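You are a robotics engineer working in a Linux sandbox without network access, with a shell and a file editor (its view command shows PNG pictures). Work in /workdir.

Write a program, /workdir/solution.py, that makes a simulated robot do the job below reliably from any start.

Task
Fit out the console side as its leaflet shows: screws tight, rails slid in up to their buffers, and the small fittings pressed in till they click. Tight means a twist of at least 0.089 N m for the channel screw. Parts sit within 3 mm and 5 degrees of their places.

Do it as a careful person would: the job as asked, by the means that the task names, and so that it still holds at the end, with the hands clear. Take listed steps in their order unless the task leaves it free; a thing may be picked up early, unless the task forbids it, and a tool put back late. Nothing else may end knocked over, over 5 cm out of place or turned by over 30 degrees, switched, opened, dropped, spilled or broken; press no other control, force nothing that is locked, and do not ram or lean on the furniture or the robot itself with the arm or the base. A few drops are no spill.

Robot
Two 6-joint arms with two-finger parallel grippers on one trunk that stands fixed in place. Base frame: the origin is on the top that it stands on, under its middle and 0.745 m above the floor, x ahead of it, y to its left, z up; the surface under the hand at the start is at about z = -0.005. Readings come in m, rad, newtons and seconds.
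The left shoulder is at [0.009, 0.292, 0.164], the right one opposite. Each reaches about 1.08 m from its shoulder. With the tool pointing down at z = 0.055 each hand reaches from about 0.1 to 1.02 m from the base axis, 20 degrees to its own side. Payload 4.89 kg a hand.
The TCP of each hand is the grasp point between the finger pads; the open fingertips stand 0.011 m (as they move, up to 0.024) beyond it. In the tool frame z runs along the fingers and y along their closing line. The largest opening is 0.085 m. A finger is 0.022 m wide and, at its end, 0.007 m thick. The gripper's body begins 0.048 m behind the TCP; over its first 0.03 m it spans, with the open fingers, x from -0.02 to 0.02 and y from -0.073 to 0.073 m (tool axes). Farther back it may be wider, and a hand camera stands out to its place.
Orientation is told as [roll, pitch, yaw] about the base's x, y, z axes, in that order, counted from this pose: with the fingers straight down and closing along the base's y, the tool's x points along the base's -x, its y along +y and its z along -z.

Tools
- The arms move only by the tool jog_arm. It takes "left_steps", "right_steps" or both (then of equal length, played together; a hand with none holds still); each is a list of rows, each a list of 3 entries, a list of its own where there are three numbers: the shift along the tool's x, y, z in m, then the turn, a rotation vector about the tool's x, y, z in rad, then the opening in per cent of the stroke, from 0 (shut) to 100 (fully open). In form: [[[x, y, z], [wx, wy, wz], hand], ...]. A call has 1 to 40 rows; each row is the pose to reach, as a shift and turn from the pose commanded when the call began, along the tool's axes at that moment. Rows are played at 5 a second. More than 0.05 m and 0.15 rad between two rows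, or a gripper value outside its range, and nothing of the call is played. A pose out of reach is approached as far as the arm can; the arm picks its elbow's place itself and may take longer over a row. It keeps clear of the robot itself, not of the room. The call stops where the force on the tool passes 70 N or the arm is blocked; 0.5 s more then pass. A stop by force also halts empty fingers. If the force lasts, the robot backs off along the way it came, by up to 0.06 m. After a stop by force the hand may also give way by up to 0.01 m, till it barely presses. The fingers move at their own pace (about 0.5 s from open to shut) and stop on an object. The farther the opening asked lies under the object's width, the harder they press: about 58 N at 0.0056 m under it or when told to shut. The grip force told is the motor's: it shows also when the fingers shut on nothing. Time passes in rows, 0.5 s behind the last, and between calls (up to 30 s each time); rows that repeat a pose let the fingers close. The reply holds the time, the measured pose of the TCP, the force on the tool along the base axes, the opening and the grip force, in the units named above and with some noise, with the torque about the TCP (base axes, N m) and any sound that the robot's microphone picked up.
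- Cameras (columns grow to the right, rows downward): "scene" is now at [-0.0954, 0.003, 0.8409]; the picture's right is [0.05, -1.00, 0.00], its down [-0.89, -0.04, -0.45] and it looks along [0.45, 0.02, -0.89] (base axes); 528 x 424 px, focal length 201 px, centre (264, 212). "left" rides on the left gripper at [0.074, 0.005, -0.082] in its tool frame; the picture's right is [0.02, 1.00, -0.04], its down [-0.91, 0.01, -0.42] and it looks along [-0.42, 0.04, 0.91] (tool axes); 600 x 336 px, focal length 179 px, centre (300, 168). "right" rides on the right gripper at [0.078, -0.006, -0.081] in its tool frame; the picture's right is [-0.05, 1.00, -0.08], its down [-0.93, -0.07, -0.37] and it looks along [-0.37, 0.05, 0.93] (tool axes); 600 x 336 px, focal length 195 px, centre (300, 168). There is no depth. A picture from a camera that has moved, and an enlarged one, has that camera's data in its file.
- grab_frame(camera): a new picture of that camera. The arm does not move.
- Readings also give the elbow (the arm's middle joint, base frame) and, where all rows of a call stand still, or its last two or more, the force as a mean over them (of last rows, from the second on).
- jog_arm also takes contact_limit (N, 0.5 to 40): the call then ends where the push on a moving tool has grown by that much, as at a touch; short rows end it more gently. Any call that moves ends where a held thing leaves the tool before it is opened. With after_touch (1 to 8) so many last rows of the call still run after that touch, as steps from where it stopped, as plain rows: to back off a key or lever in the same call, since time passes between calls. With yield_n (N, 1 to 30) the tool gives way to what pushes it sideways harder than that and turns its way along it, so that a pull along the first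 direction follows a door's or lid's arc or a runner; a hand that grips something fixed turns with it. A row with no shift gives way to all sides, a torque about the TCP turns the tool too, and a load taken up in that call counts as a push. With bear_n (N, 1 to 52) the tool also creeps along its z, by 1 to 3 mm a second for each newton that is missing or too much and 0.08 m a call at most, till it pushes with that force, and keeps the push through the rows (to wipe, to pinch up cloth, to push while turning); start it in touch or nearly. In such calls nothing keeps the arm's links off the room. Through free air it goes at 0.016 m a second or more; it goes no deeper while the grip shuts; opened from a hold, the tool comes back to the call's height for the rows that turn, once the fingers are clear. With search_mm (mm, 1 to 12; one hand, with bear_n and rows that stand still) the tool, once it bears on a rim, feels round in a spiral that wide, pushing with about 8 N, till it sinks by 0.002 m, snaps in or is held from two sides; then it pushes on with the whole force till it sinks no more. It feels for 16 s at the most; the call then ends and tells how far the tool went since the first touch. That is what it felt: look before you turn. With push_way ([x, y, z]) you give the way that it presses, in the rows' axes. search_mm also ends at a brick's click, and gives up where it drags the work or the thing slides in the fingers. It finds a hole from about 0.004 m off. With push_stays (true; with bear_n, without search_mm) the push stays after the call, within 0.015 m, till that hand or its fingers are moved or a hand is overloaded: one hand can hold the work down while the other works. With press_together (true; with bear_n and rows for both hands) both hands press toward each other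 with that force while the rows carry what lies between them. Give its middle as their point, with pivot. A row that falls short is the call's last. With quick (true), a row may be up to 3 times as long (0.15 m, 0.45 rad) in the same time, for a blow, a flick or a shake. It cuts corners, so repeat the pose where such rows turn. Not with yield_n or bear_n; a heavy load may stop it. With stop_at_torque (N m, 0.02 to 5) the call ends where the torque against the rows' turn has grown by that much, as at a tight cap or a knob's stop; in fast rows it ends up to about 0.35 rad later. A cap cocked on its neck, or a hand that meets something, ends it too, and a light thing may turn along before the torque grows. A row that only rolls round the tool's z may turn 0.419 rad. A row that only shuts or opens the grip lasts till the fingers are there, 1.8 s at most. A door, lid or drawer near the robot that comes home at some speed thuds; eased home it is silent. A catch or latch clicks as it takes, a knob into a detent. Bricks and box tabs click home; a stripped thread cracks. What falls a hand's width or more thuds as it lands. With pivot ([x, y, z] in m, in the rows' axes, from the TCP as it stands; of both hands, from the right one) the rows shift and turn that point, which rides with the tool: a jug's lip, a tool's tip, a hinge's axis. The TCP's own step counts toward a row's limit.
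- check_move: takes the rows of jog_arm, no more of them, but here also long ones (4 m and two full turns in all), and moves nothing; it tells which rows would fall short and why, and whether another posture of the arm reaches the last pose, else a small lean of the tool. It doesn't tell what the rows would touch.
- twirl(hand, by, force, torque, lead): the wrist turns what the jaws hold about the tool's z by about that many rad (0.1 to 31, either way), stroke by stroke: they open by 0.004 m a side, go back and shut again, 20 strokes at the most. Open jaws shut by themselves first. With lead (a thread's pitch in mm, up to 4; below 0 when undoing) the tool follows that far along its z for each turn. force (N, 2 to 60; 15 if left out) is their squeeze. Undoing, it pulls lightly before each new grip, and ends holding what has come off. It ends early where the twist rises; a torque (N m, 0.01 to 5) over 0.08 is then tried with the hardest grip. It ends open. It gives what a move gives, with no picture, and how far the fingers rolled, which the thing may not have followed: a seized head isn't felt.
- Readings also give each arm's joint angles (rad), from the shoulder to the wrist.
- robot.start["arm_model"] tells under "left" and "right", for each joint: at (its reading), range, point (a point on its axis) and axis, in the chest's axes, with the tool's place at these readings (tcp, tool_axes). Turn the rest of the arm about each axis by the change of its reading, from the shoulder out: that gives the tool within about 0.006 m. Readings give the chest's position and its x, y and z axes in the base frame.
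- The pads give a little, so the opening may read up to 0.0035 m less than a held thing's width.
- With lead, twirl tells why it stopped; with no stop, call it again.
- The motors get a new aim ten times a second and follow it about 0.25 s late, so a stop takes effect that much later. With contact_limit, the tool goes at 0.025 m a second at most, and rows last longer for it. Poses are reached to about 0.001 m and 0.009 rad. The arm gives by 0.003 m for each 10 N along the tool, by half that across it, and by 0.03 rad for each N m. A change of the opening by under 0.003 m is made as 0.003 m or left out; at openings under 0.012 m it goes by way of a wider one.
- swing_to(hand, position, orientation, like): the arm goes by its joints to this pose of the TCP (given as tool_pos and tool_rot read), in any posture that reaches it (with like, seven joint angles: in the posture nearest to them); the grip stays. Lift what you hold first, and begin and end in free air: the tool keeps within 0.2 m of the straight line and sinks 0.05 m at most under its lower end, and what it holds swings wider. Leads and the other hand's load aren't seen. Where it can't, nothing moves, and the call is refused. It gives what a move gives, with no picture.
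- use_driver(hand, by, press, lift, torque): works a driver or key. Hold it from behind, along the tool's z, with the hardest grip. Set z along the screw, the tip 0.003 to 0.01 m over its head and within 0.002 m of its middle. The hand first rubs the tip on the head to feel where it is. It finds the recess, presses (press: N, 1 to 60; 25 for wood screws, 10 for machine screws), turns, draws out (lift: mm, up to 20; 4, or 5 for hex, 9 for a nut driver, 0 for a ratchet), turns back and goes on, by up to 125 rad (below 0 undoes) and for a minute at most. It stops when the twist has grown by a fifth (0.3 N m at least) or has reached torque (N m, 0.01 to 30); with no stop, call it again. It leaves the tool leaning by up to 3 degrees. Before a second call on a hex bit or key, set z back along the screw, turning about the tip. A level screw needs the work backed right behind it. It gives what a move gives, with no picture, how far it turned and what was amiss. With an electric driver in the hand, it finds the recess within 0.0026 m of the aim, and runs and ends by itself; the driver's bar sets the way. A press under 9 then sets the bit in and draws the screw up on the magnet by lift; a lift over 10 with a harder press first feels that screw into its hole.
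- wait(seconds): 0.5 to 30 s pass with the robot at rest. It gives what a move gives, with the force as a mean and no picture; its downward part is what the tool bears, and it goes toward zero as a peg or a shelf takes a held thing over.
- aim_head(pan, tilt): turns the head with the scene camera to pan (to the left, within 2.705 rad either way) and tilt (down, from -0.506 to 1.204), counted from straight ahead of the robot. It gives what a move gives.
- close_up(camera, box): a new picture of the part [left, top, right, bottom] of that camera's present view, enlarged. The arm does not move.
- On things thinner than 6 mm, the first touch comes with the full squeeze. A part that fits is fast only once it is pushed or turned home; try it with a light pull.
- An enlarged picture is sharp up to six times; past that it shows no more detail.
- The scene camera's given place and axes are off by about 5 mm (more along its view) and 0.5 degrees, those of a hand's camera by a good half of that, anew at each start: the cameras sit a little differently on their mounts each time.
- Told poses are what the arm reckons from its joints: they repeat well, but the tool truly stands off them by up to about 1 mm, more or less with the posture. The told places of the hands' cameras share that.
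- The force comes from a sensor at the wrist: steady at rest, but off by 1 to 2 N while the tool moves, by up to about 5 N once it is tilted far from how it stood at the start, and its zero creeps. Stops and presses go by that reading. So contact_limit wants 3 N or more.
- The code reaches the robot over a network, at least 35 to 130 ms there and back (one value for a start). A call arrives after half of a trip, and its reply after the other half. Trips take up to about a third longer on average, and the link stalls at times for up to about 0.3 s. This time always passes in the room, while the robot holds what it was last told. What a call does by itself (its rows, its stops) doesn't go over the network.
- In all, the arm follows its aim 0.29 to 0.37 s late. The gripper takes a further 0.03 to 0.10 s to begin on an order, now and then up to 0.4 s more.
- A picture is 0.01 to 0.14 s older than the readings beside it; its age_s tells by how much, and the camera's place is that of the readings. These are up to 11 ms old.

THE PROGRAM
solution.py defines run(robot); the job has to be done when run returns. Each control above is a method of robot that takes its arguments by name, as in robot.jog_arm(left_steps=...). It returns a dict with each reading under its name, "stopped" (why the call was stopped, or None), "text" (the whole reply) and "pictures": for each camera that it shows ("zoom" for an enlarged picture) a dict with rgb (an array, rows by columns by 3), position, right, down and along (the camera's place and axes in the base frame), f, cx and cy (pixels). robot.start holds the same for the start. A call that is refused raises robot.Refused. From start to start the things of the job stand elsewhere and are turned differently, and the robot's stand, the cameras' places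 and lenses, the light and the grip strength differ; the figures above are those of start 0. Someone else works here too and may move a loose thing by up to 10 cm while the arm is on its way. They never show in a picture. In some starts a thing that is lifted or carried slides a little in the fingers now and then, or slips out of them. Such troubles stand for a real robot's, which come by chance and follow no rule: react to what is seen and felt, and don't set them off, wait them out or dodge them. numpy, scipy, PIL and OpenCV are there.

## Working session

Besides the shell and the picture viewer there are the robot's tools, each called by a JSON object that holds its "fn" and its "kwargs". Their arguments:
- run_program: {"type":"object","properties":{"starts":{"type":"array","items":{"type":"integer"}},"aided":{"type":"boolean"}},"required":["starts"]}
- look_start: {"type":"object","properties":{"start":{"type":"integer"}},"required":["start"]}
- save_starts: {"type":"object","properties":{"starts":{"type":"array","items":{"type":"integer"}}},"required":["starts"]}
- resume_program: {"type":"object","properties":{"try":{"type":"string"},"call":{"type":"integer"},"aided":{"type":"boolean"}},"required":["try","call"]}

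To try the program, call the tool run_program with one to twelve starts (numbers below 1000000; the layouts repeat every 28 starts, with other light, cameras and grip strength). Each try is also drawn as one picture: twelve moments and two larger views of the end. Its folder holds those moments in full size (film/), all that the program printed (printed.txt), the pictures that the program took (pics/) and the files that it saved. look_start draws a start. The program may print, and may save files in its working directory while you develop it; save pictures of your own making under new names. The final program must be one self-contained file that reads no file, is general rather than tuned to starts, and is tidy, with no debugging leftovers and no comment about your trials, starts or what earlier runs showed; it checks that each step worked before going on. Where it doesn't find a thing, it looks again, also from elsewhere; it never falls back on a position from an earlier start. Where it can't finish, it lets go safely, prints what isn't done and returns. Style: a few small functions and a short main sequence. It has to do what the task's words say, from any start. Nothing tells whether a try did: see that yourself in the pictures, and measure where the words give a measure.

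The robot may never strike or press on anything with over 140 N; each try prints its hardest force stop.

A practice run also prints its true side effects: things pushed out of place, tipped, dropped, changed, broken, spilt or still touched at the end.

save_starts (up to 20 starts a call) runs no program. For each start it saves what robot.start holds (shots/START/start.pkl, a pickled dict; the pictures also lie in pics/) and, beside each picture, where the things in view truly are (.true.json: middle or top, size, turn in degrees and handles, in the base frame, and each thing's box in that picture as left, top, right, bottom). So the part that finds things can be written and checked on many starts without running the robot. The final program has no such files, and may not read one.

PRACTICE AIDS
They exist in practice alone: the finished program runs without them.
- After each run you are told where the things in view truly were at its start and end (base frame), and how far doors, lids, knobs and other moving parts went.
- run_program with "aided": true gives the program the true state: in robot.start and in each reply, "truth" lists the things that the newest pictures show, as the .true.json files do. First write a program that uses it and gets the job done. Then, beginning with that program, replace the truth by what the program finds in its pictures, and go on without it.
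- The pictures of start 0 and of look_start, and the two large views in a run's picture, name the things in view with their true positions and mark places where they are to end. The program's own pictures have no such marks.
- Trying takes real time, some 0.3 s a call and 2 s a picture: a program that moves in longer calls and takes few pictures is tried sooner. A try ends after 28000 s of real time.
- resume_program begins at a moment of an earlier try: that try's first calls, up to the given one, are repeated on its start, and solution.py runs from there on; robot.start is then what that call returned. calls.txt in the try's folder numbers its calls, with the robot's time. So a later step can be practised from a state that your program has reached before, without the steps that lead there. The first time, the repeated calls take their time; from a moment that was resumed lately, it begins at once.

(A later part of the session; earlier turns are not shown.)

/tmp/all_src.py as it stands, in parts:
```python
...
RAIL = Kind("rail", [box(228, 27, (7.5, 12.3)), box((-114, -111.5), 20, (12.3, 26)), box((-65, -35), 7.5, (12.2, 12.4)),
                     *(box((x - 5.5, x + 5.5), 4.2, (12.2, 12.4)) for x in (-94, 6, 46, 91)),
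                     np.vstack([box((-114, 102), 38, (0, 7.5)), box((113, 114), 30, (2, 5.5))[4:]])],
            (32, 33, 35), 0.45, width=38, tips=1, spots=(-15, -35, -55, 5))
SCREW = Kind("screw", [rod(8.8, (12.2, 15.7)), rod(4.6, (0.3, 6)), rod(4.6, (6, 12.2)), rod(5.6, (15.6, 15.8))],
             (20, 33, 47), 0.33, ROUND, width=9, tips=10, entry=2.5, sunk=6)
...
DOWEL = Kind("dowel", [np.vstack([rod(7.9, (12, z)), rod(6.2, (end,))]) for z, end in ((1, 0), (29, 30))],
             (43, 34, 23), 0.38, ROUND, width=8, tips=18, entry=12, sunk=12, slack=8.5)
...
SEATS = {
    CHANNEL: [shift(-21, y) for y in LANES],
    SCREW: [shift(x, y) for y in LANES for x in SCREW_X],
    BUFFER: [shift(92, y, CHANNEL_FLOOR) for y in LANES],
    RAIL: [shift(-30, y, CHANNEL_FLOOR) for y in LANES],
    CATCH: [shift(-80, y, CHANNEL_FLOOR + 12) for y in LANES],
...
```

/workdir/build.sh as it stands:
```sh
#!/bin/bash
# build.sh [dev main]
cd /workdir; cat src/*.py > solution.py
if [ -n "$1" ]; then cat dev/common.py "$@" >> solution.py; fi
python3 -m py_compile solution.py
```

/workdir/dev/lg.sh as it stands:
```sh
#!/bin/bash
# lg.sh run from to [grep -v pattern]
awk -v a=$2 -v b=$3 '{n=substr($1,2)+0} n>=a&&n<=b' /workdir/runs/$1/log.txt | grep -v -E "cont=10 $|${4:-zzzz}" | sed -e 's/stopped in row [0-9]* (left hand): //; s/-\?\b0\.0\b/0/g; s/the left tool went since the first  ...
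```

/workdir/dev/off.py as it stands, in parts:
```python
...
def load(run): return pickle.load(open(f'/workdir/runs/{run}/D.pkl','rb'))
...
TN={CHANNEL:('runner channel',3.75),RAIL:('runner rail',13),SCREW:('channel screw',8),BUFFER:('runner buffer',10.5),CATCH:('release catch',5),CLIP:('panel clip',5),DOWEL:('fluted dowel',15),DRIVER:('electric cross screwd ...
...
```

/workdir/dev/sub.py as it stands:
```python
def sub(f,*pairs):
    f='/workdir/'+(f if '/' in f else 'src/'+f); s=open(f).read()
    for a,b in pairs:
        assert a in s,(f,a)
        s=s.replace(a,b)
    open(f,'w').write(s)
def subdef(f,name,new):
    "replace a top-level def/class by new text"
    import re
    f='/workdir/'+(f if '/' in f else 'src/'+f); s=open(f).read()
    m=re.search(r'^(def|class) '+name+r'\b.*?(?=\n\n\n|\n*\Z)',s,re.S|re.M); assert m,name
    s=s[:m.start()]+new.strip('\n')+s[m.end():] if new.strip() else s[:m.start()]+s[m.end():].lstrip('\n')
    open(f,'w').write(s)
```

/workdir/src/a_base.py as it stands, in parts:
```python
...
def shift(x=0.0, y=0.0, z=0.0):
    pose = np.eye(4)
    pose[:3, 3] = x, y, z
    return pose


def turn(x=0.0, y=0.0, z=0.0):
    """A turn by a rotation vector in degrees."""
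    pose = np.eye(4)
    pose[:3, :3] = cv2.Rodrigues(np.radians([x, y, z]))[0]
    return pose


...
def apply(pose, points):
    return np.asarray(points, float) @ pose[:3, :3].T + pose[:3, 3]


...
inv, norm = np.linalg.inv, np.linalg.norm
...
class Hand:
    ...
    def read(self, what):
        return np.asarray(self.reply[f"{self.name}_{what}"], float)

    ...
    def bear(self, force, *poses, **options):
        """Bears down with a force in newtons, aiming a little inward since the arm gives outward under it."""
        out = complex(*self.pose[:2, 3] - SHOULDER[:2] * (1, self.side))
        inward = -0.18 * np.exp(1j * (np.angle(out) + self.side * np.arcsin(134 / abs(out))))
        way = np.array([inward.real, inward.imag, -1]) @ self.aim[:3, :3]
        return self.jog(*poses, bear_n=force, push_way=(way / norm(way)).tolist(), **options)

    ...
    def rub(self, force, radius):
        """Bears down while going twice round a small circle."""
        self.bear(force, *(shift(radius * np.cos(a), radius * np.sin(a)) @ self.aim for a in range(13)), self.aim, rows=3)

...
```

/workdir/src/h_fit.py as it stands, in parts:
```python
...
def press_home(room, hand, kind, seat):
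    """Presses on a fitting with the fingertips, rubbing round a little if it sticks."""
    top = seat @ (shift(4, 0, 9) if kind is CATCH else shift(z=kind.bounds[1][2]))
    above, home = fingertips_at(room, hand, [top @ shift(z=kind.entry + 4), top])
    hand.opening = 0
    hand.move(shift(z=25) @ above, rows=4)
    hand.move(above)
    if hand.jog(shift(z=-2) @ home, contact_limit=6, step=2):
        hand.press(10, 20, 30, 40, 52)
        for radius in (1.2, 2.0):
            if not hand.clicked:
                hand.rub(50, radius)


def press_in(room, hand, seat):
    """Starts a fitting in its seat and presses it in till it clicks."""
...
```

```bash
cd /workdir; cat > dev/endst.py <<'E'
exec(open('/workdir/dev/off.py').read())
for run in sys.argv[1:]:
    run=run.split('/')[-1]; D=load(run); last={}; P=None
    cal=[d for d in D if d['tag']=='cal']
    if len(cal)<2: continue
    for d in D:
        T=d.get('T') or []
        for t in T:
            if t['name']=='console side': P=shift(*1000*np.array(t['centre']))@turn(z=t['yaw'])@shift(z=9)
        if P is None: continue
        for k in SEATS:
            for t in T:
                if t['name']!=TN[k][0]: continue
                c=apply(inv(P),1000*np.array(t['centre']))
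                for i,s in enumerate(SEATS[k]):
                    e=c-apply(s,(0,0,TN[k][1]))
                    if norm(e)<20: last[k,i]=(e,min(t['tilt'],180-t['tilt']) if k is DOWEL else t['tilt'],d['n'])
    o=[]
    for k in SEATS:
        E=[last[k,i] for i in range(len(SEATS[k])) if (k,i) in last]
        if not E: continue
        e=np.array([x[0] for x in E])
        o.append(k.name[:3]+(' z'+','.join('%.1f'%z for z in e[:,2]) if k in(DOWEL,) else ' z%.1f'%e[:,2].max() if k is SCREW else ' x'+','.join('%.1f'%z for z in e[:,0]) if k is RAIL else ' %.1f'%norm(e,axis=1).max())+' t%d'%max(x[1] for x in E))
    print(run[9:],'|'.join(o))
E
python3 dev/endst.py runs/056_start* runs/055_start*
```

```text
56 cha 1.0 t0|scr z-1.0 t0|buf 0.4 t0|rai x-1.2,0.2 t0|cat 1.5 t0|cli 0.7 t0|dow z-1.0,-1.0,-1.0,-1.0,-1.0 t1
57 cha 0.5 t0|scr z-9.0 t0|buf 1.1 t0|rai x-0.2,0.2 t0|cat 0.7 t0|cli 1.2 t0|dow z0.0,0.0,0.0,0.0,0.0 t1
61 cha 1.2 t0|scr z-9.0 t0|buf 0.9 t0|rai x-0.9,-0.4 t0|cat 1.7 t0|cli 0.5 t0|dow z0.0,0.0,0.0,0.0,0.0,1.0 t89
63 
65 cha 1.0 t0|scr z-10.0 t0|buf 0.9 t0|rai x0.3,-0.7 t0|cat 0.7 t0|cli 0.8 t0|dow z0.0,-1.0,1.0,-1.0,-1.0 t0
66 cha 0.9 t0|scr z-10.0 t0|buf 1.5 t0|rai x-0.3,-0.8 t0|cat 1.8 t0|cli 1.4 t0|dow z-1.0,1.0,-1.0,-1.0,-1.0 t1
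68 cha 0.7 t0|scr z0.0 t0|buf 0.7 t0|rai x0.0,-0.7 t0|cat 0.6 t0|cli 0.9 t0
70 cha 0.5 t0|scr z0.0 t0|buf 0.9 t0|rai x-0.4,0.3 t0|cat 1.1 t0|cli 1.0 t0|dow z0.0,1.0,0.0,0.0,0.0 t0
72 cha 1.1 t0|scr z-1.0 t0|buf 0.8 t0|rai x0.0,-0.5 t0|cat 1.5 t0|cli 1.0 t0|dow z-1.0,-1.0,-1.0,-1.0,-1.0 t0
73 cha 0.5 t0|scr z0.0 t0|buf 1.1 t0|rai x0.2,-0.2 t0|cat 1.5 t0|cli 1.2 t0|dow z0.0,0.0,0.0,0.0,0.0 t1
74 cha 0.7 t0|scr z-1.0 t0|buf 0.7 t0|rai x0.4,0.5 t0|cat 1.4 t0|cli 0.8 t0|dow z-1.0,-1.0,-1.0,0.0,-1.0 t1
33 cha 0.8 t0|scr z-9.0 t0|buf 1.0 t0|rai x-0.1,0.5 t0|cat 0.9 t0|cli 0.5 t0|dow z0.0,0.0,0.0,0.0,0.0 t1
43 cha 1.1 t0|scr z-1.0 t0|buf 0.8 t0|rai x-0.2,-0.1 t0|cat 1.0 t0|cli 0.8 t0|dow z-1.0,-1.0,-1.0 t0
60 cha 1.2 t0|scr z0.0 t0|buf 1.3 t0|rai x-0.4,-0.7 t0|cat 0.9 t0|cli 1.3 t0|dow z0.0,0.0,0.0,0.0,0.0 t2
```

```bash
cd /workdir && cat > /tmp/b.py <<'E'
import re,glob,collections,math
R=collections.defaultdict(list)
for f in sorted(glob.glob('runs/05[2-9]*/log.txt')):
    for l in open(f):
        g=re.match(r'#(\d+) PART (\w+)',l)
        if g: k=g[2]
        g=re.match(r'#(\d+) +jog (.) \[(.*?)\] F \[(.*?)\] w(\S+).*snap',l)
        if g: R[k,float(g[5])<2].append((float(g[3].split()[2]),f[5:16],g[1]))
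for k,v in R.items():
    v.sort(); print(k,len(v),v[0][0],v[len(v)//2][0],v[-4:])
E
python3 /tmp/b.py
```

```text
('buffer', True) 41 47.1 47.5 [(47.7, '056_start73', '380'), (47.8, '056_start66', '405'), (47.9, '055_start60', '433'), (47.9, '056_start57', '424')]
('catch', True) 21 46.8 47.3 [(47.5, '056_start63', '497'), (47.5, '056_start72', '491'), (47.6, '056_start57', '667'), (47.8, '056_start57', '699')]
('catch', False) 31 13.8 14.5 [(14.9, '056_start68', '593'), (15.0, '056_start56', '507'), (15.1, '053_start36', '528'), (15.2, '053_start36', '507')]
('clip', True) 38 41.3 42.0 [(42.2, '056_start57', '781'), (42.2, '056_start73', '640'), (42.3, '056_start56', '609'), (42.4, '055_start60', '668')]
('dowel', True) 135 39.5 40.9 [(42.2, '053_start13', '904'), (42.4, '056_start61', '734'), (42.5, '056_start66', '688'), (42.6, '056_start70', '711')]
('clip', False) 11 -0.4 -0.0 [(0.1, '055_start43', '580'), (0.1, '056_start63', '601'), (0.1, '056_start66', '608'), (0.1, '056_start68', '654')]
('buffer', False) 11 0.9 2.6 [(2.7, '055_start43', '337'), (2.7, '056_start66', '373'), (2.9, '056_start57', '391'), (3.0, '053_start36', '366')]
('dowel', False) 4 -12.5 -11.4 [(-12.5, '056_start73', '712'), (-12.5, '056_start73', '735'), (-11.4, '056_start70', '679'), (-11.1, '056_start65', '891')]
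```

```bash
cd /workdir && cat > /tmp/e.py <<'E'
exec(open('dev/sub.py').read())
sub('h_fit.py',("""                hand.rub(50, radius)
""","""                hand.rub(50, radius)
        if kind is DOWEL:  # it may click a little short of the hole's bottom
            hand.bear(45, hand.aim, rows=5)
"""))
E
python3 /tmp/e.py && ./build.sh dev/log.py
```

```text
(no output)
```

{"fn": "run_program", "kwargs": {"starts": [62,68,96,71,67,69,64,59,58,75,88,89], "aided": true}}

```text
start 62: the program ran to its end; ended at 2442 s after 1802 calls; force stops 0; side effects: none; picture: runs/057_start62/film.png
truly, at the start (base frame, m): runner channel middle [0.221, 0.362, 0.005], turned -98.0 degrees; runner rail middle [0.393, 0.359, 0.014], turned -89.0 degrees; runner channel middle [0.318, 0.347, 0.005], turned -97.0 degrees; runner rail middle [0.466, 0.355, 0.014], turned -89.0 degrees; runner buffer middle [0.315, -0.191, 0.019], turned -89.0 degrees; release catch middle [0.327, -0.242, 0.013], turned -94.0 degrees; panel clip middle [0.279, -0.3, 0.013], turned -4.0 degrees; runner buffer middle [0.276, -0.214, 0.019], turned -105.0 degrees; release catch middle [0.322, -0.332, 0.013], turned -94.0 degrees; panel clip middle [0.275, -0.364, 0.013], turned -4.0 degrees; electric cross screwdriver middle [0.517, -0.276, 0.151], turned -88.0 degrees; console side leaflet middle [0.592, 0.106, 0.125], turned -97.0 degrees; way bar (green end pushed in: it drives in; red: o middle [0.513, -0.276, 0.1], slid to 0.005 (shut -0.005, open 0.005); cross screwdriver middle [0.515, -0.191, 0.093], turned -87.0 degrees; tool block middle [0.516, -0.233, 0.027], turned -87.0 degrees; console side middle [0.324, 0.028, 0.025], turned -94.0 degrees
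truly, at the end (base frame, m): runner channel middle [0.369, 0.046, 0.038], turned -94.0 degrees; runner rail middle [0.28, 0.061, 0.049], turned -93.0 degrees; runner channel middle [0.28, 0.052, 0.038], turned -93.0 degrees; runner rail middle [0.369, 0.056, 0.049], turned -94.0 degrees; runner buffer middle [0.273, -0.061, 0.047], turned -94.0 degrees; release catch middle [0.283, 0.111, 0.054], turned -93.0 degrees; panel clip middle [0.27, -0.1, 0.039], turned 88.0 degrees; runner buffer middle [0.362, -0.066, 0.047], turned -93.0 degrees; release catch middle [0.373, 0.106, 0.054], turned -93.0 degrees; panel clip middle [0.36, -0.105, 0.039], turned 86.0 degrees; electric cross screwdriver middle [0.52, -0.276, 0.151], turned -87.0 degrees; cross screwdriver middle [0.514, -0.191, 0.093], turned -88.0 degrees; electric cross screwdriver shaft middle [0.518, -0.276, 0.047], turned to -7546.6 degrees (shut 0.0, open 360.0); tool block middle [0.516, -0.233, 0.027], turned -88.0 degrees; console side middle [0.323, 0.028, 0.025], turned -93.0 degrees
truly, parts that move: way bar (green end pushed in: it drives in; red: o slides from -5 (shut) to 5 (open) mm: 5 at the start, 5 to 5 on the way, 5 at the end; electric cross screwdriver shaft turns from 0 (shut) to 360 (open) degrees: 0.1 at the start, -7546.6 to 0.1 on the way, -7546.6 at the end
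#815 not taken dowel w18.1 True
#835 not taken dowel w18.1 True
#851 not taken dowel w18.1 True
#867 not taken dowel w18.1 False
#901 not taken dowel w18.1 False
#953 not taken dowel w18.1 False
#975 not taken dowel w18.1 False
Stopped: the dowel cannot be gripped. Not done: the fitting of each dowel.
calls 1802 cpu 337 real 2058

start 68: the program ran to its end; ended at 1375 s after 864 calls; force stops 0; side effects: none; picture: runs/057_start68/film.png
truly, at the start (base frame, m): runner channel middle [0.061, 0.21, 0.004], turned -83.0 degrees; runner rail middle [0.224, 0.241, 0.013], turned -79.0 degrees; runner channel middle [0.14, 0.232, 0.004], turned -84.0 degrees; runner rail middle [0.294, 0.264, 0.013], turned -79.0 degrees; runner buffer middle [0.286, -0.294, 0.018], turned -71.0 degrees; release catch middle [0.326, -0.349, 0.012], turned -77.0 degrees; panel clip middle [0.297, -0.417, 0.012], turned 13.0 degrees; runner buffer middle [0.277, -0.335, 0.018], turned -88.0 degrees; release catch middle [0.346, -0.436, 0.012], turned -77.0 degrees; panel clip middle [0.311, -0.48, 0.012], turned 13.0 degrees; fluted dowel middle [0.209, -0.442, 0.01], turned -77.0 degrees; console side leaflet middle [0.489, 0.087, 0.124], turned -74.0 degrees; cross screwdriver middle [0.503, -0.322, 0.092], turned -109.0 degrees; electric cross screwdriver middle [0.475, -0.402, 0.15], turned -109.0 degrees; console side middle [0.246, -0.09, 0.024], turned -77.0 degrees; way bar (green end pushed in: it drives in; red: o middle [0.47, -0.4, 0.099], slid to 0.005 (shut -0.005, open 0.005)
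truly, at the end (base frame, m): runner channel middle [0.285, -0.06, 0.037], turned -77.0 degrees; runner rail middle [0.282, -0.05, 0.048], turned -77.0 degrees; runner channel middle [0.197, -0.08, 0.037], turned -77.0 degrees; runner rail middle [0.194, -0.071, 0.048], turned -77.0 degrees; runner buffer middle [0.222, -0.19, 0.046], turned -77.0 degrees; release catch middle [0.183, -0.022, 0.053], turned -77.0 degrees; panel clip middle [0.319, -0.208, 0.038], turned 103.0 degrees; runner buffer middle [0.31, -0.17, 0.046], turned -77.0 degrees; release catch middle [0.271, -0.002, 0.053], turned -77.0 degrees; panel clip middle [0.231, -0.228, 0.038], turned 103.0 degrees; fluted dowel middle [0.325, 0.041, 0.035], turned -74.0 degrees; fluted dowel middle [0.35, -0.066, 0.036], turned -76.0 degrees; fluted dowel middle [0.375, -0.173, 0.036], turned -77.0 degrees; console side leaflet middle [0.489, 0.087, 0.124], turned -74.0 degrees; console side middle [0.246, -0.09, 0.024], turned -77.0 degrees; cross screwdriver middle [0.503, -0.322, 0.092], turned -109.0 degrees
truly, parts that move: way bar (green end pushed in: it drives in; red: o slides from -5 (shut) to 5 (open) mm: 5 at the start, 5 to 5 on the way, 5 at the end; electric cross screwdriver shaft turns from 0 (shut) to 360 (open) degrees: -3800.5 at the start, -3800.5 to -3800.5 on the way, -3800.5 at the end
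The console side is fitted out.
calls 864 cpu 82 real 1360

start 96: the program ran to its end; ended at 2559 s after 1813 calls; force stops 0; side effects: none; picture: runs/057_start96/film.png
truly, at the start (base frame, m): runner channel middle [0.061, 0.21, 0.004], turned -83.0 degrees; runner rail middle [0.224, 0.241, 0.013], turned -79.0 degrees; runner channel middle [0.14, 0.232, 0.004], turned -84.0 degrees; runner rail middle [0.294, 0.264, 0.013], turned -79.0 degrees; runner buffer middle [0.286, -0.294, 0.018], turned -71.0 degrees; release catch middle [0.326, -0.349, 0.012], turned -77.0 degrees; panel clip middle [0.297, -0.417, 0.012], turned 13.0 degrees; runner buffer middle [0.277, -0.335, 0.018], turned -88.0 degrees; release catch middle [0.346, -0.436, 0.012], turned -77.0 degrees; panel clip middle [0.311, -0.48, 0.012], turned 13.0 degrees; channel screw middle [0.23, -0.34, 0.009], turned -77.0 degrees; channel screw middle [0.241, -0.389, 0.009], turned -77.0 degrees; channel screw middle [0.252, -0.438, 0.009], turned -77.0 degrees; channel screw middle [0.263, -0.486, 0.009], turned -77.0 degrees; fluted dowel middle [0.182, -0.325, 0.01], turned -77.0 degrees; fluted dowel middle [0.191, -0.364, 0.01], turned -77.0 degrees
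truly, at the end (base frame, m): runner channel middle [0.284, -0.059, 0.037], turned -77.0 degrees; runner rail middle [0.282, -0.05, 0.048], turned -77.0 degrees; runner channel middle [0.197, -0.08, 0.037], turned -77.0 degrees; runner rail middle [0.194, -0.071, 0.048], turned -77.0 degrees; runner buffer middle [0.222, -0.19, 0.046], turned -77.0 degrees; release catch middle [0.183, -0.022, 0.053], turned -77.0 degrees; panel clip middle [0.319, -0.207, 0.038], turned 103.0 degrees; runner buffer middle [0.31, -0.169, 0.046], turned -77.0 degrees; release catch middle [0.271, -0.002, 0.053], turned -77.0 degrees; panel clip middle [0.231, -0.228, 0.038], turned 103.0 degrees; channel screw middle [0.181, -0.011, 0.031], turned -117.0 degrees; fluted dowel middle [0.185, -0.321, 0.022], turned -77.0 degrees; console side middle [0.246, -0.09, 0.024], turned -77.0 degrees; electric cross screwdriver middle [0.473, -0.401, 0.15], turned -109.0 degrees; cross screwdriver middle [0.503, -0.322, 0.092], turned -109.0 degrees; tool block middle [0.49, -0.361, 0.026], turned -109.0 degrees
truly, parts that move: way bar (green end pushed in: it drives in; red: o slides from -5 (shut) to 5 (open) mm: 5 at the start, 5 to 5 on the way, 5 at the end; electric cross screwdriver shaft turns from 0 (shut) to 360 (open) degrees: 0.1 at the start, -7580.3 to 0.1 on the way, -7580.3 at the end
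#575 not taken clip w25.8 False
#587 not taken clip w25.8 True
#593 not taken clip w25.8 False
#632 not taken clip w25.5 False
#728 STOP stopped in row 17 (left hand): the held thing left the tool; the commanded pose is now the measured one
#728 TROUBLE the left arm was stopped in row 17 (left hand): the held thing left the tool; the commanded pose is 
#945 not taken dowel w18.0 False
Stopped: the left arm was stopped in row 8 (left hand): the held thing left the tool; the commanded pose is now the measured one. Not done: the fitting of each dowel.
calls 1813 cpu 396 real 2163

start 71: the program ran to its end; ended at 1449 s after 903 calls; force stops 0; side effects: none; picture: runs/057_start71/film.png
truly, at the start (base frame, m): runner channel middle [0.135, 0.233, 0.004], turned -65.0 degrees; runner rail middle [0.304, 0.28, 0.014], turned -83.0 degrees; runner channel middle [0.217, 0.26, 0.004], turned -71.0 degrees; runner rail middle [0.386, 0.286, 0.014], turned -86.0 degrees; runner buffer middle [0.366, -0.267, 0.018], turned -101.0 degrees; release catch middle [0.39, -0.322, 0.013], turned -79.0 degrees; panel clip middle [0.358, -0.39, 0.013], turned 11.0 degrees; runner buffer middle [0.334, -0.304, 0.018], turned -73.0 degrees; release catch middle [0.407, -0.41, 0.013], turned -79.0 degrees; panel clip middle [0.371, -0.453, 0.013], turned 11.0 degrees; channel screw middle [0.294, -0.31, 0.01], turned -79.0 degrees; channel screw middle [0.303, -0.359, 0.01], turned -79.0 degrees; channel screw middle [0.313, -0.409, 0.01], turned -79.0 degrees; channel screw middle [0.323, -0.458, 0.01], turned -79.0 degrees; fluted dowel middle [0.247, -0.294, 0.011], turned -79.0 degrees; console side leaflet middle [0.591, 0.039, 0.124], turned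 -72.0 degrees
truly, at the end (base frame, m): runner channel middle [0.358, -0.031, 0.037], turned -79.0 degrees; runner rail middle [0.267, -0.04, 0.049], turned -79.0 degrees; runner channel middle [0.27, -0.049, 0.037], turned -79.0 degrees; runner rail middle [0.356, -0.023, 0.049], turned -79.0 degrees; runner buffer middle [0.291, -0.16, 0.047], turned -79.0 degrees; release catch middle [0.258, 0.009, 0.053], turned -79.0 degrees; panel clip middle [0.299, -0.198, 0.039], turned 101.0 degrees; runner buffer middle [0.38, -0.142, 0.047], turned -79.0 degrees; release catch middle [0.346, 0.026, 0.053], turned -79.0 degrees; panel clip middle [0.387, -0.181, 0.039], turned 101.0 degrees; channel screw middle [0.256, 0.02, 0.032], turned -118.0 degrees; channel screw middle [0.278, -0.093, 0.032], turned -119.0 degrees; fluted dowel middle [0.402, 0.068, 0.036], turned -124.0 degrees; fluted dowel middle [0.423, -0.04, 0.036], turned -76.0 degrees; fluted dowel middle [0.444, -0.148, 0.036], turned -76.0 degrees; console side leaflet middle [0.591, 0.039, 0.124], turned -72.0 degrees
truly, parts that move: way bar (green end pushed in: it drives in; red: o slides from -5 (shut) to 5 (open) mm: 5 at the start, 5 to 5 on the way, 5 at the end
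#97 STOP stopped in row 4 (left hand): the held thing left the tool; the commanded pose is now the measured one
#97 TROUBLE the left arm was stopped in row 4 (left hand): the held thing left the tool; the commanded pose is n
#807 TROUBLE the dowel does not click in
The console side is fitted out.
calls 903 cpu 91 real 1426

start 67: the program ran to its end; ended at 1292 s after 875 calls; force stops 0; side effects: none; picture: runs/057_start67/film.png
truly, at the start (base frame, m): runner channel middle [0.18, 0.397, 0.01], turned -97.0 degrees; runner rail middle [0.35, 0.411, 0.019], turned -79.0 degrees; runner channel middle [0.272, 0.41, 0.01], turned -84.0 degrees; runner rail middle [0.442, 0.391, 0.019], turned -97.0 degrees; runner buffer middle [0.296, -0.137, 0.023], turned -99.0 degrees; release catch middle [0.32, -0.196, 0.018], turned -90.0 degrees; panel clip middle [0.276, -0.256, 0.018], turned 0.0 degrees; runner buffer middle [0.278, -0.182, 0.023], turned -98.0 degrees; release catch middle [0.32, -0.286, 0.018], turned -90.0 degrees; panel clip middle [0.275, -0.321, 0.018], turned 0.0 degrees; fluted dowel middle [0.185, -0.141, 0.016], turned -90.0 degrees; fluted dowel middle [0.185, -0.181, 0.016], turned -90.0 degrees; fluted dowel middle [0.185, -0.221, 0.016], turned -90.0 degrees; fluted dowel middle [0.185, -0.261, 0.016], turned -90.0 degrees; fluted dowel middle [0.184, -0.301, 0.016], turned -90.0 degrees; fluted dowel middle [0.184, -0.341, 0.016], turned -90.0 degrees
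truly, at the end (base frame, m): runner channel middle [0.346, 0.095, 0.043], turned -90.0 degrees; runner rail middle [0.347, 0.104, 0.054], turned -90.0 degrees; runner channel middle [0.257, 0.095, 0.043], turned -90.0 degrees; runner rail middle [0.256, 0.104, 0.054], turned -90.0 degrees; runner buffer middle [0.256, -0.018, 0.052], turned -91.0 degrees; release catch middle [0.256, 0.154, 0.059], turned -90.0 degrees; panel clip middle [0.256, -0.057, 0.044], turned 90.0 degrees; runner buffer middle [0.346, -0.018, 0.052], turned -91.0 degrees; release catch middle [0.347, 0.154, 0.059], turned -90.0 degrees; panel clip middle [0.346, -0.057, 0.044], turned 90.0 degrees; channel screw middle [0.257, 0.165, 0.037], turned -160.0 degrees; fluted dowel middle [0.409, 0.184, 0.041], turned -87.0 degrees; fluted dowel middle [0.409, 0.074, 0.041], turned -90.0 degrees; fluted dowel middle [0.408, -0.036, 0.042], turned -89.0 degrees; console side leaflet middle [0.59, 0.162, 0.13], turned -84.0 degrees; console side middle [0.302, 0.074, 0.03], turned -90.0 degrees
truly, parts that move: way bar (green end pushed in: it drives in; red: o slides from -5 (shut) to 5 (open) mm: 5 at the start, 5 to 5 on the way, 5 at the end; electric cross screwdriver shaft turns from 0 (shut) to 360 (open) degrees: 0.1 at the start, -7538.4 to 0.1 on the way, -7538.4 at the end
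#829 TROUBLE the left arm does not get to its aim
The console side is fitted out.
calls 875 cpu 74 real 1325

start 69: the program ran to its end; ended at 1289 s after 928 calls; force stops 0; side effects: none; picture: runs/057_start69/film.png
truly, at the start (base frame, m): runner channel middle [0.19, 0.402, 0.008], turned -100.0 degrees; runner rail middle [0.361, 0.406, 0.018], turned -83.0 degrees; runner channel middle [0.279, 0.4, 0.008], turned -89.0 degrees; runner rail middle [0.448, 0.381, 0.018], turned -103.0 degrees; runner buffer middle [0.273, -0.138, 0.022], turned -103.0 degrees; release catch middle [0.317, -0.2, 0.017], turned -92.0 degrees; panel clip middle [0.271, -0.259, 0.017], turned -2.0 degrees; runner buffer middle [0.273, -0.199, 0.022], turned -92.0 degrees; release catch middle [0.315, -0.29, 0.017], turned -92.0 degrees; panel clip middle [0.27, -0.324, 0.017], turned -2.0 degrees; electric cross screwdriver middle [0.532, -0.249, 0.155], turned -107.0 degrees; way bar (green end pushed in: it drives in; red: o middle [0.528, -0.247, 0.104], slid to 0.005 (shut -0.005, open 0.005); cross screwdriver middle [0.558, -0.169, 0.097], turned -107.0 degrees; console side leaflet middle [0.614, 0.131, 0.128], turned -92.0 degrees; electric cross screwdriver shaft middle [0.533, -0.249, 0.051], turned to 0.1 degrees (shut 0.0, open 360.0); console side middle [0.304, 0.07, 0.029], turned -92.0 degrees
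truly, at the end (base frame, m): runner channel middle [0.35, 0.09, 0.041], turned -92.0 degrees; runner rail middle [0.35, 0.1, 0.053], turned -92.0 degrees; runner channel middle [0.26, 0.092, 0.041], turned -92.0 degrees; runner rail middle [0.26, 0.102, 0.053], turned -92.0 degrees; runner buffer middle [0.256, -0.02, 0.051], turned -92.0 degrees; release catch middle [0.261, 0.152, 0.057], turned -92.0 degrees; panel clip middle [0.255, -0.059, 0.043], turned 88.0 degrees; runner buffer middle [0.347, -0.023, 0.051], turned -91.0 degrees; release catch middle [0.351, 0.15, 0.057], turned -92.0 degrees; panel clip middle [0.345, -0.062, 0.043], turned 88.0 degrees; channel screw middle [0.262, 0.163, 0.036], turned -145.0 degrees; fluted dowel middle [0.414, 0.177, 0.04], turned -91.0 degrees; fluted dowel middle [0.411, 0.067, 0.04], turned -92.0 degrees; fluted dowel middle [0.408, -0.043, 0.04], turned -92.0 degrees; console side leaflet middle [0.614, 0.131, 0.128], turned -92.0 degrees; console side middle [0.304, 0.07, 0.029], turned -92.0 degrees
truly, parts that move: way bar (green end pushed in: it drives in; red: o slides from -5 (shut) to 5 (open) mm: 5 at the start, 5 to 5 on the way, 5 at the end; electric cross screwdriver shaft turns from 0 (shut) to 360 (open) degrees: 0.1 at the start, -7546 to 0.1 on the way, -7546 at the end
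#147 not taken channel w55.1 False
#863 not taken dowel w18.0 True
#881 not taken dowel w18.0 True
The console side is fitted out.
calls 928 cpu 88 real 1295

start 64: the program ran to its end; ended at 1353 s after 869 calls; force stops 0; side effects: none; picture: runs/057_start64/film.png
truly, at the start (base frame, m): runner channel middle [0.2, 0.369, 0.009], turned -86.0 degrees; runner rail middle [0.366, 0.391, 0.018], turned -86.0 degrees; runner channel middle [0.29, 0.381, 0.009], turned -84.0 degrees; runner rail middle [0.462, 0.416, 0.018], turned -90.0 degrees; runner buffer middle [0.368, -0.18, 0.023], turned -68.0 degrees; release catch middle [0.404, -0.216, 0.017], turned -84.0 degrees; panel clip middle [0.366, -0.28, 0.017], turned 6.0 degrees; runner buffer middle [0.367, -0.231, 0.023], turned -97.0 degrees; release catch middle [0.413, -0.305, 0.017], turned -84.0 degrees; panel clip middle [0.373, -0.345, 0.017], turned 6.0 degrees; fluted dowel middle [0.263, -0.175, 0.015], turned -84.0 degrees; fluted dowel middle [0.268, -0.215, 0.015], turned -84.0 degrees; fluted dowel middle [0.272, -0.255, 0.015], turned -84.0 degrees; fluted dowel middle [0.276, -0.295, 0.015], turned -84.0 degrees; electric cross screwdriver middle [0.495, -0.336, 0.155], turned -99.0 degrees; way bar (green end pushed in: it drives in; red: o middle [0.49, -0.335, 0.105], slid to 0.005 (shut -0.005, open 0.005)
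truly, at the end (base frame, m): runner channel middle [0.397, 0.076, 0.042], turned -84.0 degrees; runner rail middle [0.306, 0.076, 0.054], turned -84.0 degrees; runner channel middle [0.307, 0.067, 0.042], turned -84.0 degrees; runner rail middle [0.395, 0.086, 0.054], turned -84.0 degrees; runner buffer middle [0.32, -0.046, 0.051], turned -84.0 degrees; release catch middle [0.301, 0.126, 0.058], turned -84.0 degrees; panel clip middle [0.324, -0.084, 0.043], turned 96.0 degrees; runner buffer middle [0.409, -0.036, 0.051], turned -84.0 degrees; release catch middle [0.39, 0.135, 0.058], turned -84.0 degrees; panel clip middle [0.413, -0.075, 0.043], turned 96.0 degrees; fluted dowel middle [0.449, 0.172, 0.041], turned -82.0 degrees; fluted dowel middle [0.461, 0.062, 0.041], turned -82.0 degrees; fluted dowel middle [0.472, -0.047, 0.04], turned -81.0 degrees; console side middle [0.354, 0.051, 0.029], turned -84.0 degrees; console side leaflet middle [0.641, 0.224, 0.129], turned -82.0 degrees; cross screwdriver middle [0.509, -0.253, 0.097], turned -99.0 degrees
truly, parts that move: way bar (green end pushed in: it drives in; red: o slides from -5 (shut) to 5 (open) mm: 5 at the start, 5 to 5 on the way, 5 at the end
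#124 not taken channel w55.1 True
#349 not taken buffer w36.3 True
The console side is fitted out.
calls 869 cpu 78 real 1304

start 59: the program ran to its end; ended at 1353 s after 848 calls; force stops 0; side effects: none; picture: runs/057_start59/film.png
truly, at the start (base frame, m): runner channel middle [0.189, 0.327, 0.008], turned -95.0 degrees; runner rail middle [0.343, 0.335, 0.017], turned -87.0 degrees; runner channel middle [0.279, 0.323, 0.008], turned -88.0 degrees; runner rail middle [0.453, 0.368, 0.017], turned -102.0 degrees; runner buffer middle [0.296, -0.221, 0.022], turned -101.0 degrees; release catch middle [0.359, -0.269, 0.016], turned -87.0 degrees; panel clip middle [0.318, -0.331, 0.016], turned 3.0 degrees; runner buffer middle [0.317, -0.261, 0.022], turned -99.0 degrees; release catch middle [0.364, -0.359, 0.016], turned -87.0 degrees; panel clip middle [0.322, -0.396, 0.016], turned 3.0 degrees; fluted dowel middle [0.221, -0.221, 0.014], turned -87.0 degrees; fluted dowel middle [0.223, -0.261, 0.014], turned -87.0 degrees; fluted dowel middle [0.225, -0.301, 0.014], turned -87.0 degrees; fluted dowel middle [0.228, -0.341, 0.014], turned -87.0 degrees; fluted dowel middle [0.23, -0.381, 0.014], turned -87.0 degrees; fluted dowel middle [0.232, -0.421, 0.014], turned -87.0 degrees
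truly, at the end (base frame, m): runner channel middle [0.368, 0.023, 0.041], turned -87.0 degrees; runner rail middle [0.278, 0.028, 0.052], turned -87.0 degrees; runner channel middle [0.278, 0.019, 0.041], turned -87.0 degrees; runner rail middle [0.368, 0.032, 0.052], turned -87.0 degrees; runner buffer middle [0.284, -0.094, 0.05], turned -87.0 degrees; release catch middle [0.275, 0.078, 0.057], turned -87.0 degrees; panel clip middle [0.286, -0.133, 0.042], turned 94.0 degrees; runner buffer middle [0.374, -0.09, 0.05], turned -87.0 degrees; release catch middle [0.365, 0.082, 0.057], turned -87.0 degrees; panel clip middle [0.376, -0.128, 0.042], turned 93.0 degrees; channel screw middle [0.274, 0.088, 0.035], turned -128.0 degrees; fluted dowel middle [0.425, 0.116, 0.039], turned -88.0 degrees; fluted dowel middle [0.431, 0.006, 0.04], turned -83.0 degrees; fluted dowel middle [0.436, -0.104, 0.039], turned -84.0 degrees; console side middle [0.324, 0.0, 0.028], turned -87.0 degrees; console side leaflet middle [0.633, 0.114, 0.128], turned -87.0 degrees
truly, parts that move: way bar (green end pushed in: it drives in; red: o slides from -5 (shut) to 5 (open) mm: 5 at the start, 5 to 5 on the way, 5 at the end; electric cross screwdriver shaft turns from 0 (shut) to 360 (open) degrees: 0.1 at the start, -7680.9 to 0.1 on the way, -7680.9 at the end
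The console side is fitted out.
calls 848 cpu 75 real 1358

start 58: the program ran to its end; ended at 1250 s after 859 calls; force stops 0; side effects: none; picture: runs/057_start58/film.png
truly, at the start (base frame, m): runner channel middle [0.212, 0.383, 0.004], turned -90.0 degrees; runner rail middle [0.359, 0.39, 0.014], turned -90.0 degrees; runner channel middle [0.276, 0.39, 0.004], turned -92.0 degrees; runner rail middle [0.432, 0.368, 0.014], turned -86.0 degrees; runner buffer middle [0.315, -0.165, 0.018], turned -72.0 degrees; release catch middle [0.335, -0.216, 0.013], turned -90.0 degrees; panel clip middle [0.291, -0.277, 0.013], turned 0.0 degrees; runner buffer middle [0.295, -0.206, 0.018], turned -89.0 degrees; release catch middle [0.336, -0.306, 0.013], turned -90.0 degrees; panel clip middle [0.292, -0.342, 0.013], turned 0.0 degrees; channel screw middle [0.243, -0.187, 0.01], turned -90.0 degrees; channel screw middle [0.243, -0.237, 0.01], turned -90.0 degrees; channel screw middle [0.244, -0.287, 0.01], turned -90.0 degrees; channel screw middle [0.244, -0.337, 0.01], turned -90.0 degrees; fluted dowel middle [0.2, -0.162, 0.011], turned -90.0 degrees; fluted dowel middle [0.2, -0.202, 0.011], turned -90.0 degrees
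truly, at the end (base frame, m): runner channel middle [0.358, 0.075, 0.037], turned -90.0 degrees; runner rail middle [0.358, 0.084, 0.049], turned -90.0 degrees; runner channel middle [0.268, 0.075, 0.037], turned -90.0 degrees; runner rail middle [0.268, 0.084, 0.049], turned -90.0 degrees; runner buffer middle [0.269, -0.038, 0.047], turned -91.0 degrees; release catch middle [0.358, 0.134, 0.053], turned -90.0 degrees; panel clip middle [0.269, -0.077, 0.039], turned 90.0 degrees; runner buffer middle [0.359, -0.038, 0.047], turned -90.0 degrees; release catch middle [0.268, 0.134, 0.053], turned -90.0 degrees; panel clip middle [0.359, -0.077, 0.039], turned 92.0 degrees; channel screw middle [0.268, 0.145, 0.032], turned -144.0 degrees; fluted dowel middle [0.42, 0.164, 0.036], turned -90.0 degrees; fluted dowel middle [0.42, 0.054, 0.036], turned -90.0 degrees; fluted dowel middle [0.421, -0.056, 0.036], turned -89.0 degrees; console side leaflet middle [0.571, 0.22, 0.124], turned -90.0 degrees; console side middle [0.313, 0.054, 0.025], turned -90.0 degrees
truly, parts that move: way bar (green end pushed in: it drives in; red: o slides from -5 (shut) to 5 (open) mm: 5 at the start, 5 to 5 on the way, 5 at the end; electric cross screwdriver shaft turns from 0 (shut) to 360 (open) degrees: 0.1 at the start, 0.1 to 0.1 on the way, 0.1 at the end
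The console side is fitted out.
calls 859 cpu 75 real 1261

start 75: the program ran to its end; ended at 1283 s after 861 calls; force stops 0; side effects: none; picture: runs/057_start75/film.png
truly, at the start (base frame, m): runner channel middle [0.209, 0.388, 0.006], turned -94.0 degrees; runner rail middle [0.364, 0.377, 0.015], turned -94.0 degrees; runner channel middle [0.291, 0.388, 0.006], turned -100.0 degrees; runner rail middle [0.424, 0.383, 0.015], turned -91.0 degrees; runner buffer middle [0.27, -0.145, 0.02], turned -93.0 degrees; release catch middle [0.307, -0.207, 0.014], turned -93.0 degrees; panel clip middle [0.26, -0.265, 0.014], turned -3.0 degrees; runner buffer middle [0.271, -0.185, 0.02], turned -82.0 degrees; release catch middle [0.303, -0.297, 0.014], turned -93.0 degrees; panel clip middle [0.257, -0.33, 0.014], turned -3.0 degrees; electric cross screwdriver middle [0.492, -0.27, 0.152], turned -74.0 degrees; way bar (green end pushed in: it drives in; red: o middle [0.487, -0.271, 0.102], slid to 0.005 (shut -0.005, open 0.005); cross screwdriver middle [0.47, -0.189, 0.094], turned -74.0 degrees; electric cross screwdriver shaft middle [0.493, -0.27, 0.048], turned to 0.1 degrees (shut 0.0, open 360.0); console side leaflet middle [0.578, 0.165, 0.126], turned -86.0 degrees; tool block middle [0.481, -0.228, 0.028], turned -74.0 degrees
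truly, at the end (base frame, m): runner channel middle [0.344, 0.083, 0.039], turned -93.0 degrees; runner rail middle [0.254, 0.096, 0.051], turned -92.0 degrees; runner channel middle [0.254, 0.087, 0.039], turned -93.0 degrees; runner rail middle [0.344, 0.092, 0.051], turned -92.0 degrees; runner buffer middle [0.249, -0.026, 0.049], turned -93.0 degrees; release catch middle [0.256, 0.146, 0.055], turned -92.0 degrees; panel clip middle [0.247, -0.065, 0.041], turned 88.0 degrees; runner buffer middle [0.339, -0.03, 0.048], turned -92.0 degrees; release catch middle [0.346, 0.142, 0.055], turned -93.0 degrees; panel clip middle [0.337, -0.069, 0.041], turned 87.0 degrees; fluted dowel middle [0.41, 0.169, 0.038], turned -92.0 degrees; fluted dowel middle [0.405, 0.059, 0.038], turned -92.0 degrees; fluted dowel middle [0.4, -0.051, 0.039], turned -93.0 degrees; console side leaflet middle [0.578, 0.165, 0.126], turned -86.0 degrees; console side middle [0.298, 0.064, 0.026], turned -93.0 degrees; cross screwdriver middle [0.47, -0.189, 0.094], turned -74.0 degrees
truly, parts that move: way bar (green end pushed in: it drives in; red: o slides from -5 (shut) to 5 (open) mm: 5 at the start, 5 to 5 on the way, 5 at the end; electric cross screwdriver shaft turns from 0 (shut) to 360 (open) degrees: 0.1 at the start, 0.1 to 0.1 on the way, 0.1 at the end
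#140 not taken channel w55.1 False
The console side is fitted out.
calls 861 cpu 83 real 1267

start 88: the program ran to its end; ended at 585 s after 397 calls; force stops 0; side effects: none; picture: runs/057_start88/film.png
truly, at the start (base frame, m): runner channel middle [0.186, 0.399, 0.004], turned -81.0 degrees; runner rail middle [0.324, 0.408, 0.013], turned -81.0 degrees; runner channel middle [0.256, 0.406, 0.004], turned -85.0 degrees; runner rail middle [0.398, 0.459, 0.012], turned -62.0 degrees; runner buffer middle [0.265, -0.145, 0.018], turned -86.0 degrees; release catch middle [0.327, -0.193, 0.012], turned -87.0 degrees; panel clip middle [0.287, -0.255, 0.012], turned 3.0 degrees; runner buffer middle [0.284, -0.185, 0.018], turned -95.0 degrees; release catch middle [0.332, -0.283, 0.012], turned -87.0 degrees; panel clip middle [0.29, -0.32, 0.012], turned 3.0 degrees; electric cross screwdriver middle [0.441, -0.323, 0.15], turned -72.0 degrees; way bar (green end pushed in: it drives in; red: o middle [0.437, -0.325, 0.1], slid to 0.005 (shut -0.005, open 0.005); cross screwdriver middle [0.416, -0.243, 0.092], turned -72.0 degrees; electric cross screwdriver shaft middle [0.442, -0.323, 0.046], turned to 0.1 degrees (shut 0.0, open 360.0); console side leaflet middle [0.584, 0.176, 0.124], turned -92.0 degrees; tool block middle [0.429, -0.282, 0.026], turned -72.0 degrees
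truly, at the end (base frame, m): runner channel middle [0.246, 0.094, 0.037], turned -87.0 degrees; runner rail middle [0.324, 0.408, 0.013], turned -81.0 degrees; runner channel middle [0.257, 0.406, 0.004], turned -85.0 degrees; runner rail middle [0.398, 0.459, 0.012], turned -62.0 degrees; runner buffer middle [0.265, -0.145, 0.018], turned -86.0 degrees; release catch middle [0.327, -0.193, 0.012], turned -87.0 degrees; panel clip middle [0.287, -0.255, 0.012], turned 3.0 degrees; runner buffer middle [0.284, -0.185, 0.018], turned -95.0 degrees; release catch middle [0.332, -0.283, 0.012], turned -87.0 degrees; panel clip middle [0.29, -0.32, 0.012], turned 3.0 degrees; channel screw middle [0.234, -0.168, 0.009], turned -87.0 degrees; fluted dowel middle [0.189, -0.146, 0.01], turned -87.0 degrees; console side leaflet middle [0.584, 0.176, 0.124], turned -92.0 degrees
truly, parts that move: way bar (green end pushed in: it drives in; red: o slides from -5 (shut) to 5 (open) mm: 5 at the start, 5 to 5 on the way, 5 at the end; electric cross screwdriver shaft turns from 0 (shut) to 360 (open) degrees: 0.1 at the start, 0.1 to 0.1 on the way, 0.1 at the end
#120 TROUBLE the channel is not in its place
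#166 no plan channel
#166 TROUBLE the channel cannot be gripped
#181 not taken channel w55.1 False
#193 not taken channel w55.1 False
#201 no plan channel
#201 TROUBLE the channel cannot be gripped
Stopped: the channel cannot be gripped. Not done: the fitting of each channel, screw, buffer, rail, catch, clip, dowel.
calls 397 cpu 222 real 646

start 89: the program ran to its end; ended at 1771 s after 1294 calls; force stops 0; side effects: none; picture: runs/057_start89/film.png
truly, at the start (base frame, m): runner channel middle [0.234, 0.343, 0.009], turned -95.0 degrees; runner rail middle [0.427, 0.362, 0.018], turned -87.0 degrees; runner channel middle [0.344, 0.316, 0.009], turned -95.0 degrees; runner rail middle [0.492, 0.3, 0.018], turned -96.0 degrees; runner buffer middle [0.266, -0.221, 0.023], turned -87.0 degrees; release catch middle [0.304, -0.266, 0.017], turned -98.0 degrees; panel clip middle [0.252, -0.32, 0.017], turned -8.0 degrees; runner buffer middle [0.257, -0.273, 0.023], turned -88.0 degrees; release catch middle [0.291, -0.356, 0.017], turned -98.0 degrees; cross screwdriver middle [0.448, -0.322, 0.097], turned -109.0 degrees; console side middle [0.323, 0.004, 0.029], turned -98.0 degrees; electric cross screwdriver middle [0.42, -0.401, 0.155], turned -109.0 degrees; way bar (green end pushed in: it drives in; red: o middle [0.415, -0.4, 0.105], slid to 0.005 (shut -0.005, open 0.005); console side leaflet middle [0.608, 0.065, 0.129], turned -94.0 degrees; tool block middle [0.435, -0.361, 0.031], turned -109.0 degrees; electric cross screwdriver shaft middle [0.421, -0.401, 0.051], turned to 0.1 degrees (shut 0.0, open 360.0)
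truly, at the end (base frame, m): runner channel middle [0.37, 0.019, 0.042], turned -98.0 degrees; runner rail middle [0.371, 0.028, 0.054], turned -98.0 degrees; runner channel middle [0.281, 0.031, 0.042], turned -98.0 degrees; runner rail middle [0.282, 0.04, 0.054], turned -98.0 degrees; runner buffer middle [0.265, -0.081, 0.051], turned -98.0 degrees; release catch middle [0.289, 0.09, 0.058], turned -98.0 degrees; panel clip middle [0.348, -0.132, 0.043], turned 82.0 degrees; runner buffer middle [0.354, -0.093, 0.051], turned -98.0 degrees; release catch middle [0.378, 0.077, 0.058], turned -98.0 degrees; panel clip middle [0.259, -0.119, 0.043], turned 82.0 degrees; fluted dowel middle [0.444, 0.098, 0.041], turned -97.0 degrees; fluted dowel middle [0.428, -0.011, 0.041], turned -96.0 degrees; fluted dowel middle [0.413, -0.12, 0.04], turned -98.0 degrees; console side leaflet middle [0.608, 0.065, 0.129], turned -94.0 degrees; console side middle [0.323, 0.004, 0.029], turned -98.0 degrees; cross screwdriver middle [0.448, -0.322, 0.097], turned -109.0 degrees
truly, parts that move: way bar (green end pushed in: it drives in; red: o slides from -5 (shut) to 5 (open) mm: 5 at the start, 5 to 5 on the way, 5 at the end; electric cross screwdriver shaft turns from 0 (shut) to 360 (open) degrees: 0.1 at the start, -7498 to 0.1 on the way, -7498 at the end
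#615 not taken clip w26.0 False
#844 not taken dowel w18.0 False
#856 not taken dowel w18.0 False
#890 not taken dowel w18.0 False
#924 not taken dowel w18.0 False
#976 not taken dowel w18.0 False
#998 not taken dowel w18.0 False
The console side is fitted out.
calls 1294 cpu 164 real 1696
```

```bash
cd /workdir; W=230 dev/lg.sh 057_start62 805 870 | grep -v -E "find" | head -24; echo; W=200 dev/lg.sh 057_start88 80 170 | grep -v "spot"
```

```text
#809 PLAN dowel at [414 -114 -38 0 -15] tool [410 -113 5 10 165] c12 w8 goal [110 -107 -12 0 -15] tool [106 -106 31 10 165]
#812 spot dowel 0.93 [0.4 -0.5 0 0 0 0] true[0.6 -0.8 0.1]t0
#814 spot dowel 0.97 [-0.2 -0.2 0 0 0 0] true[0.8 -0.6 0.1]t0
#815 jog l [409.2 -114.1 7.4] F [1 0 0] w18.1 cont=10 left hand out of reach, approached as far as the arm can: row 4 (row 4: the arm would meet the robot's body; short by 0.003 m and 0 rad)
#815 !! not taken dowel w18.1 True
#830 PLAN dowel at [414 -115 -38 0 -45] tool [411 -112 5 10 135] c15 w8 goal [110 -107 -12 0 -45] tool [107 -104 31 10 135]
#833 spot dowel 0.90 [0.3 0.1 0 0 0 0] true[0.6 -0.3 0.1]t0
#835 spot dowel 0.97 [5.1 -3.2 0 0 0 0] true[-4.5 3.0 0.1]t0
#835 !! not taken dowel w18.1 True
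#846 PLAN dowel at [415 -121 -38 0 -45] tool [413 -118 5 10 135] c15 w8 goal [110 -107 -12 0 -45] tool [107 -104 31 10 135]
#849 spot dowel 0.73 [4.9 -0.2 0 0 0 0] true[-9.4 3.2 0.1]t0
#851 spot dowel 0.89 [-3.9 -0.2 0 0 0 0] true[-5.5 3.4 0.1]t0
#851 !! not taken dowel w18.1 True
#862 PLAN dowel at [416 -122 -38 0 -45] tool [413 -119 5 10 135] c15 w8 goal [110 -107 -12 0 -45] tool [107 -104 31 10 135]
#865 spot dowel 0.79 [4.0 0 0 0 0 0] true[-9.5 3.4 0.1]t0
#867 spot dowel 0.84 [-3.5 -0.1 0 0 0 0] true[-6.0 3.5 0.1]t0
#867 !! not taken dowel w18.1 False

#80 FOLLOW [292.5 75.3 -86.7] true [0.2 -0.5]
#80 PART channel
#92 PLAN channel at [-330 -87 -33 0 6] tool [-269 -81 -8 30 6] c45 w45 goal [-21 -45 0 0 -0] tool [40 -45 25 30 -0]
#105 check_load channel 1.17 [0 0.3 -12.5 0 -10.2 -0.2] true[1.1 -0.6 1.6 -0.1]t9
#107 jog l [-20.4 -44.4 5.7] F [0 1 1] w44.6 cont=5 touch
#107 height 3.9
#114 inspect channel 1.37 [2.0 0.8 5.6 0 0 -0.4] true[0.7 -0.3 0.2 0.1]t0
#117 inspect channel 1.30 [2.2 0.9 5.5 0 0.1 -0.4] true[0.5 -0.4 0.2 0.1]t0
#120 inspect channel 1.29 [2.2 1.1 5.5 0 0.2 -0.4] true[0.5 -0.6 0.2 0.1]t0
#120 !! TROUBLE the channel is not in its place
#131 CHANGES 2.9[-27 -43 5] 0.2[27 278 -23]
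#140 LOCATE channel 1.26 [-19 -44 6 1 -0] true[0.4 -0.8 0.2 0.1]t0
#143 PLAN channel at [-19 -44 6 1 -0] tool [-9 -44 30 1 -0] c1 w45 goal [-21 -45 0 0 -0] tool [-11 -45 24 0 -0]
#156 check_load channel 0.94 [0 0.1 -0.4 0 0 0.3] true[-0.4 0 0.9 -0.3]t1
#158 jog l [-20.9 -44.9 1.6] F [1 -2 -1] w45.4 cont=5 
#158 height 0.4
#165 inspect channel 1.27 [-0.5 0.2 -0.4 0 0.1 -0.4] true[0.1 -0.6 0.2 0.1]t0
#165 PART channel
#166 !! no plan channel
#166 !! TROUBLE the channel cannot be gripped
```

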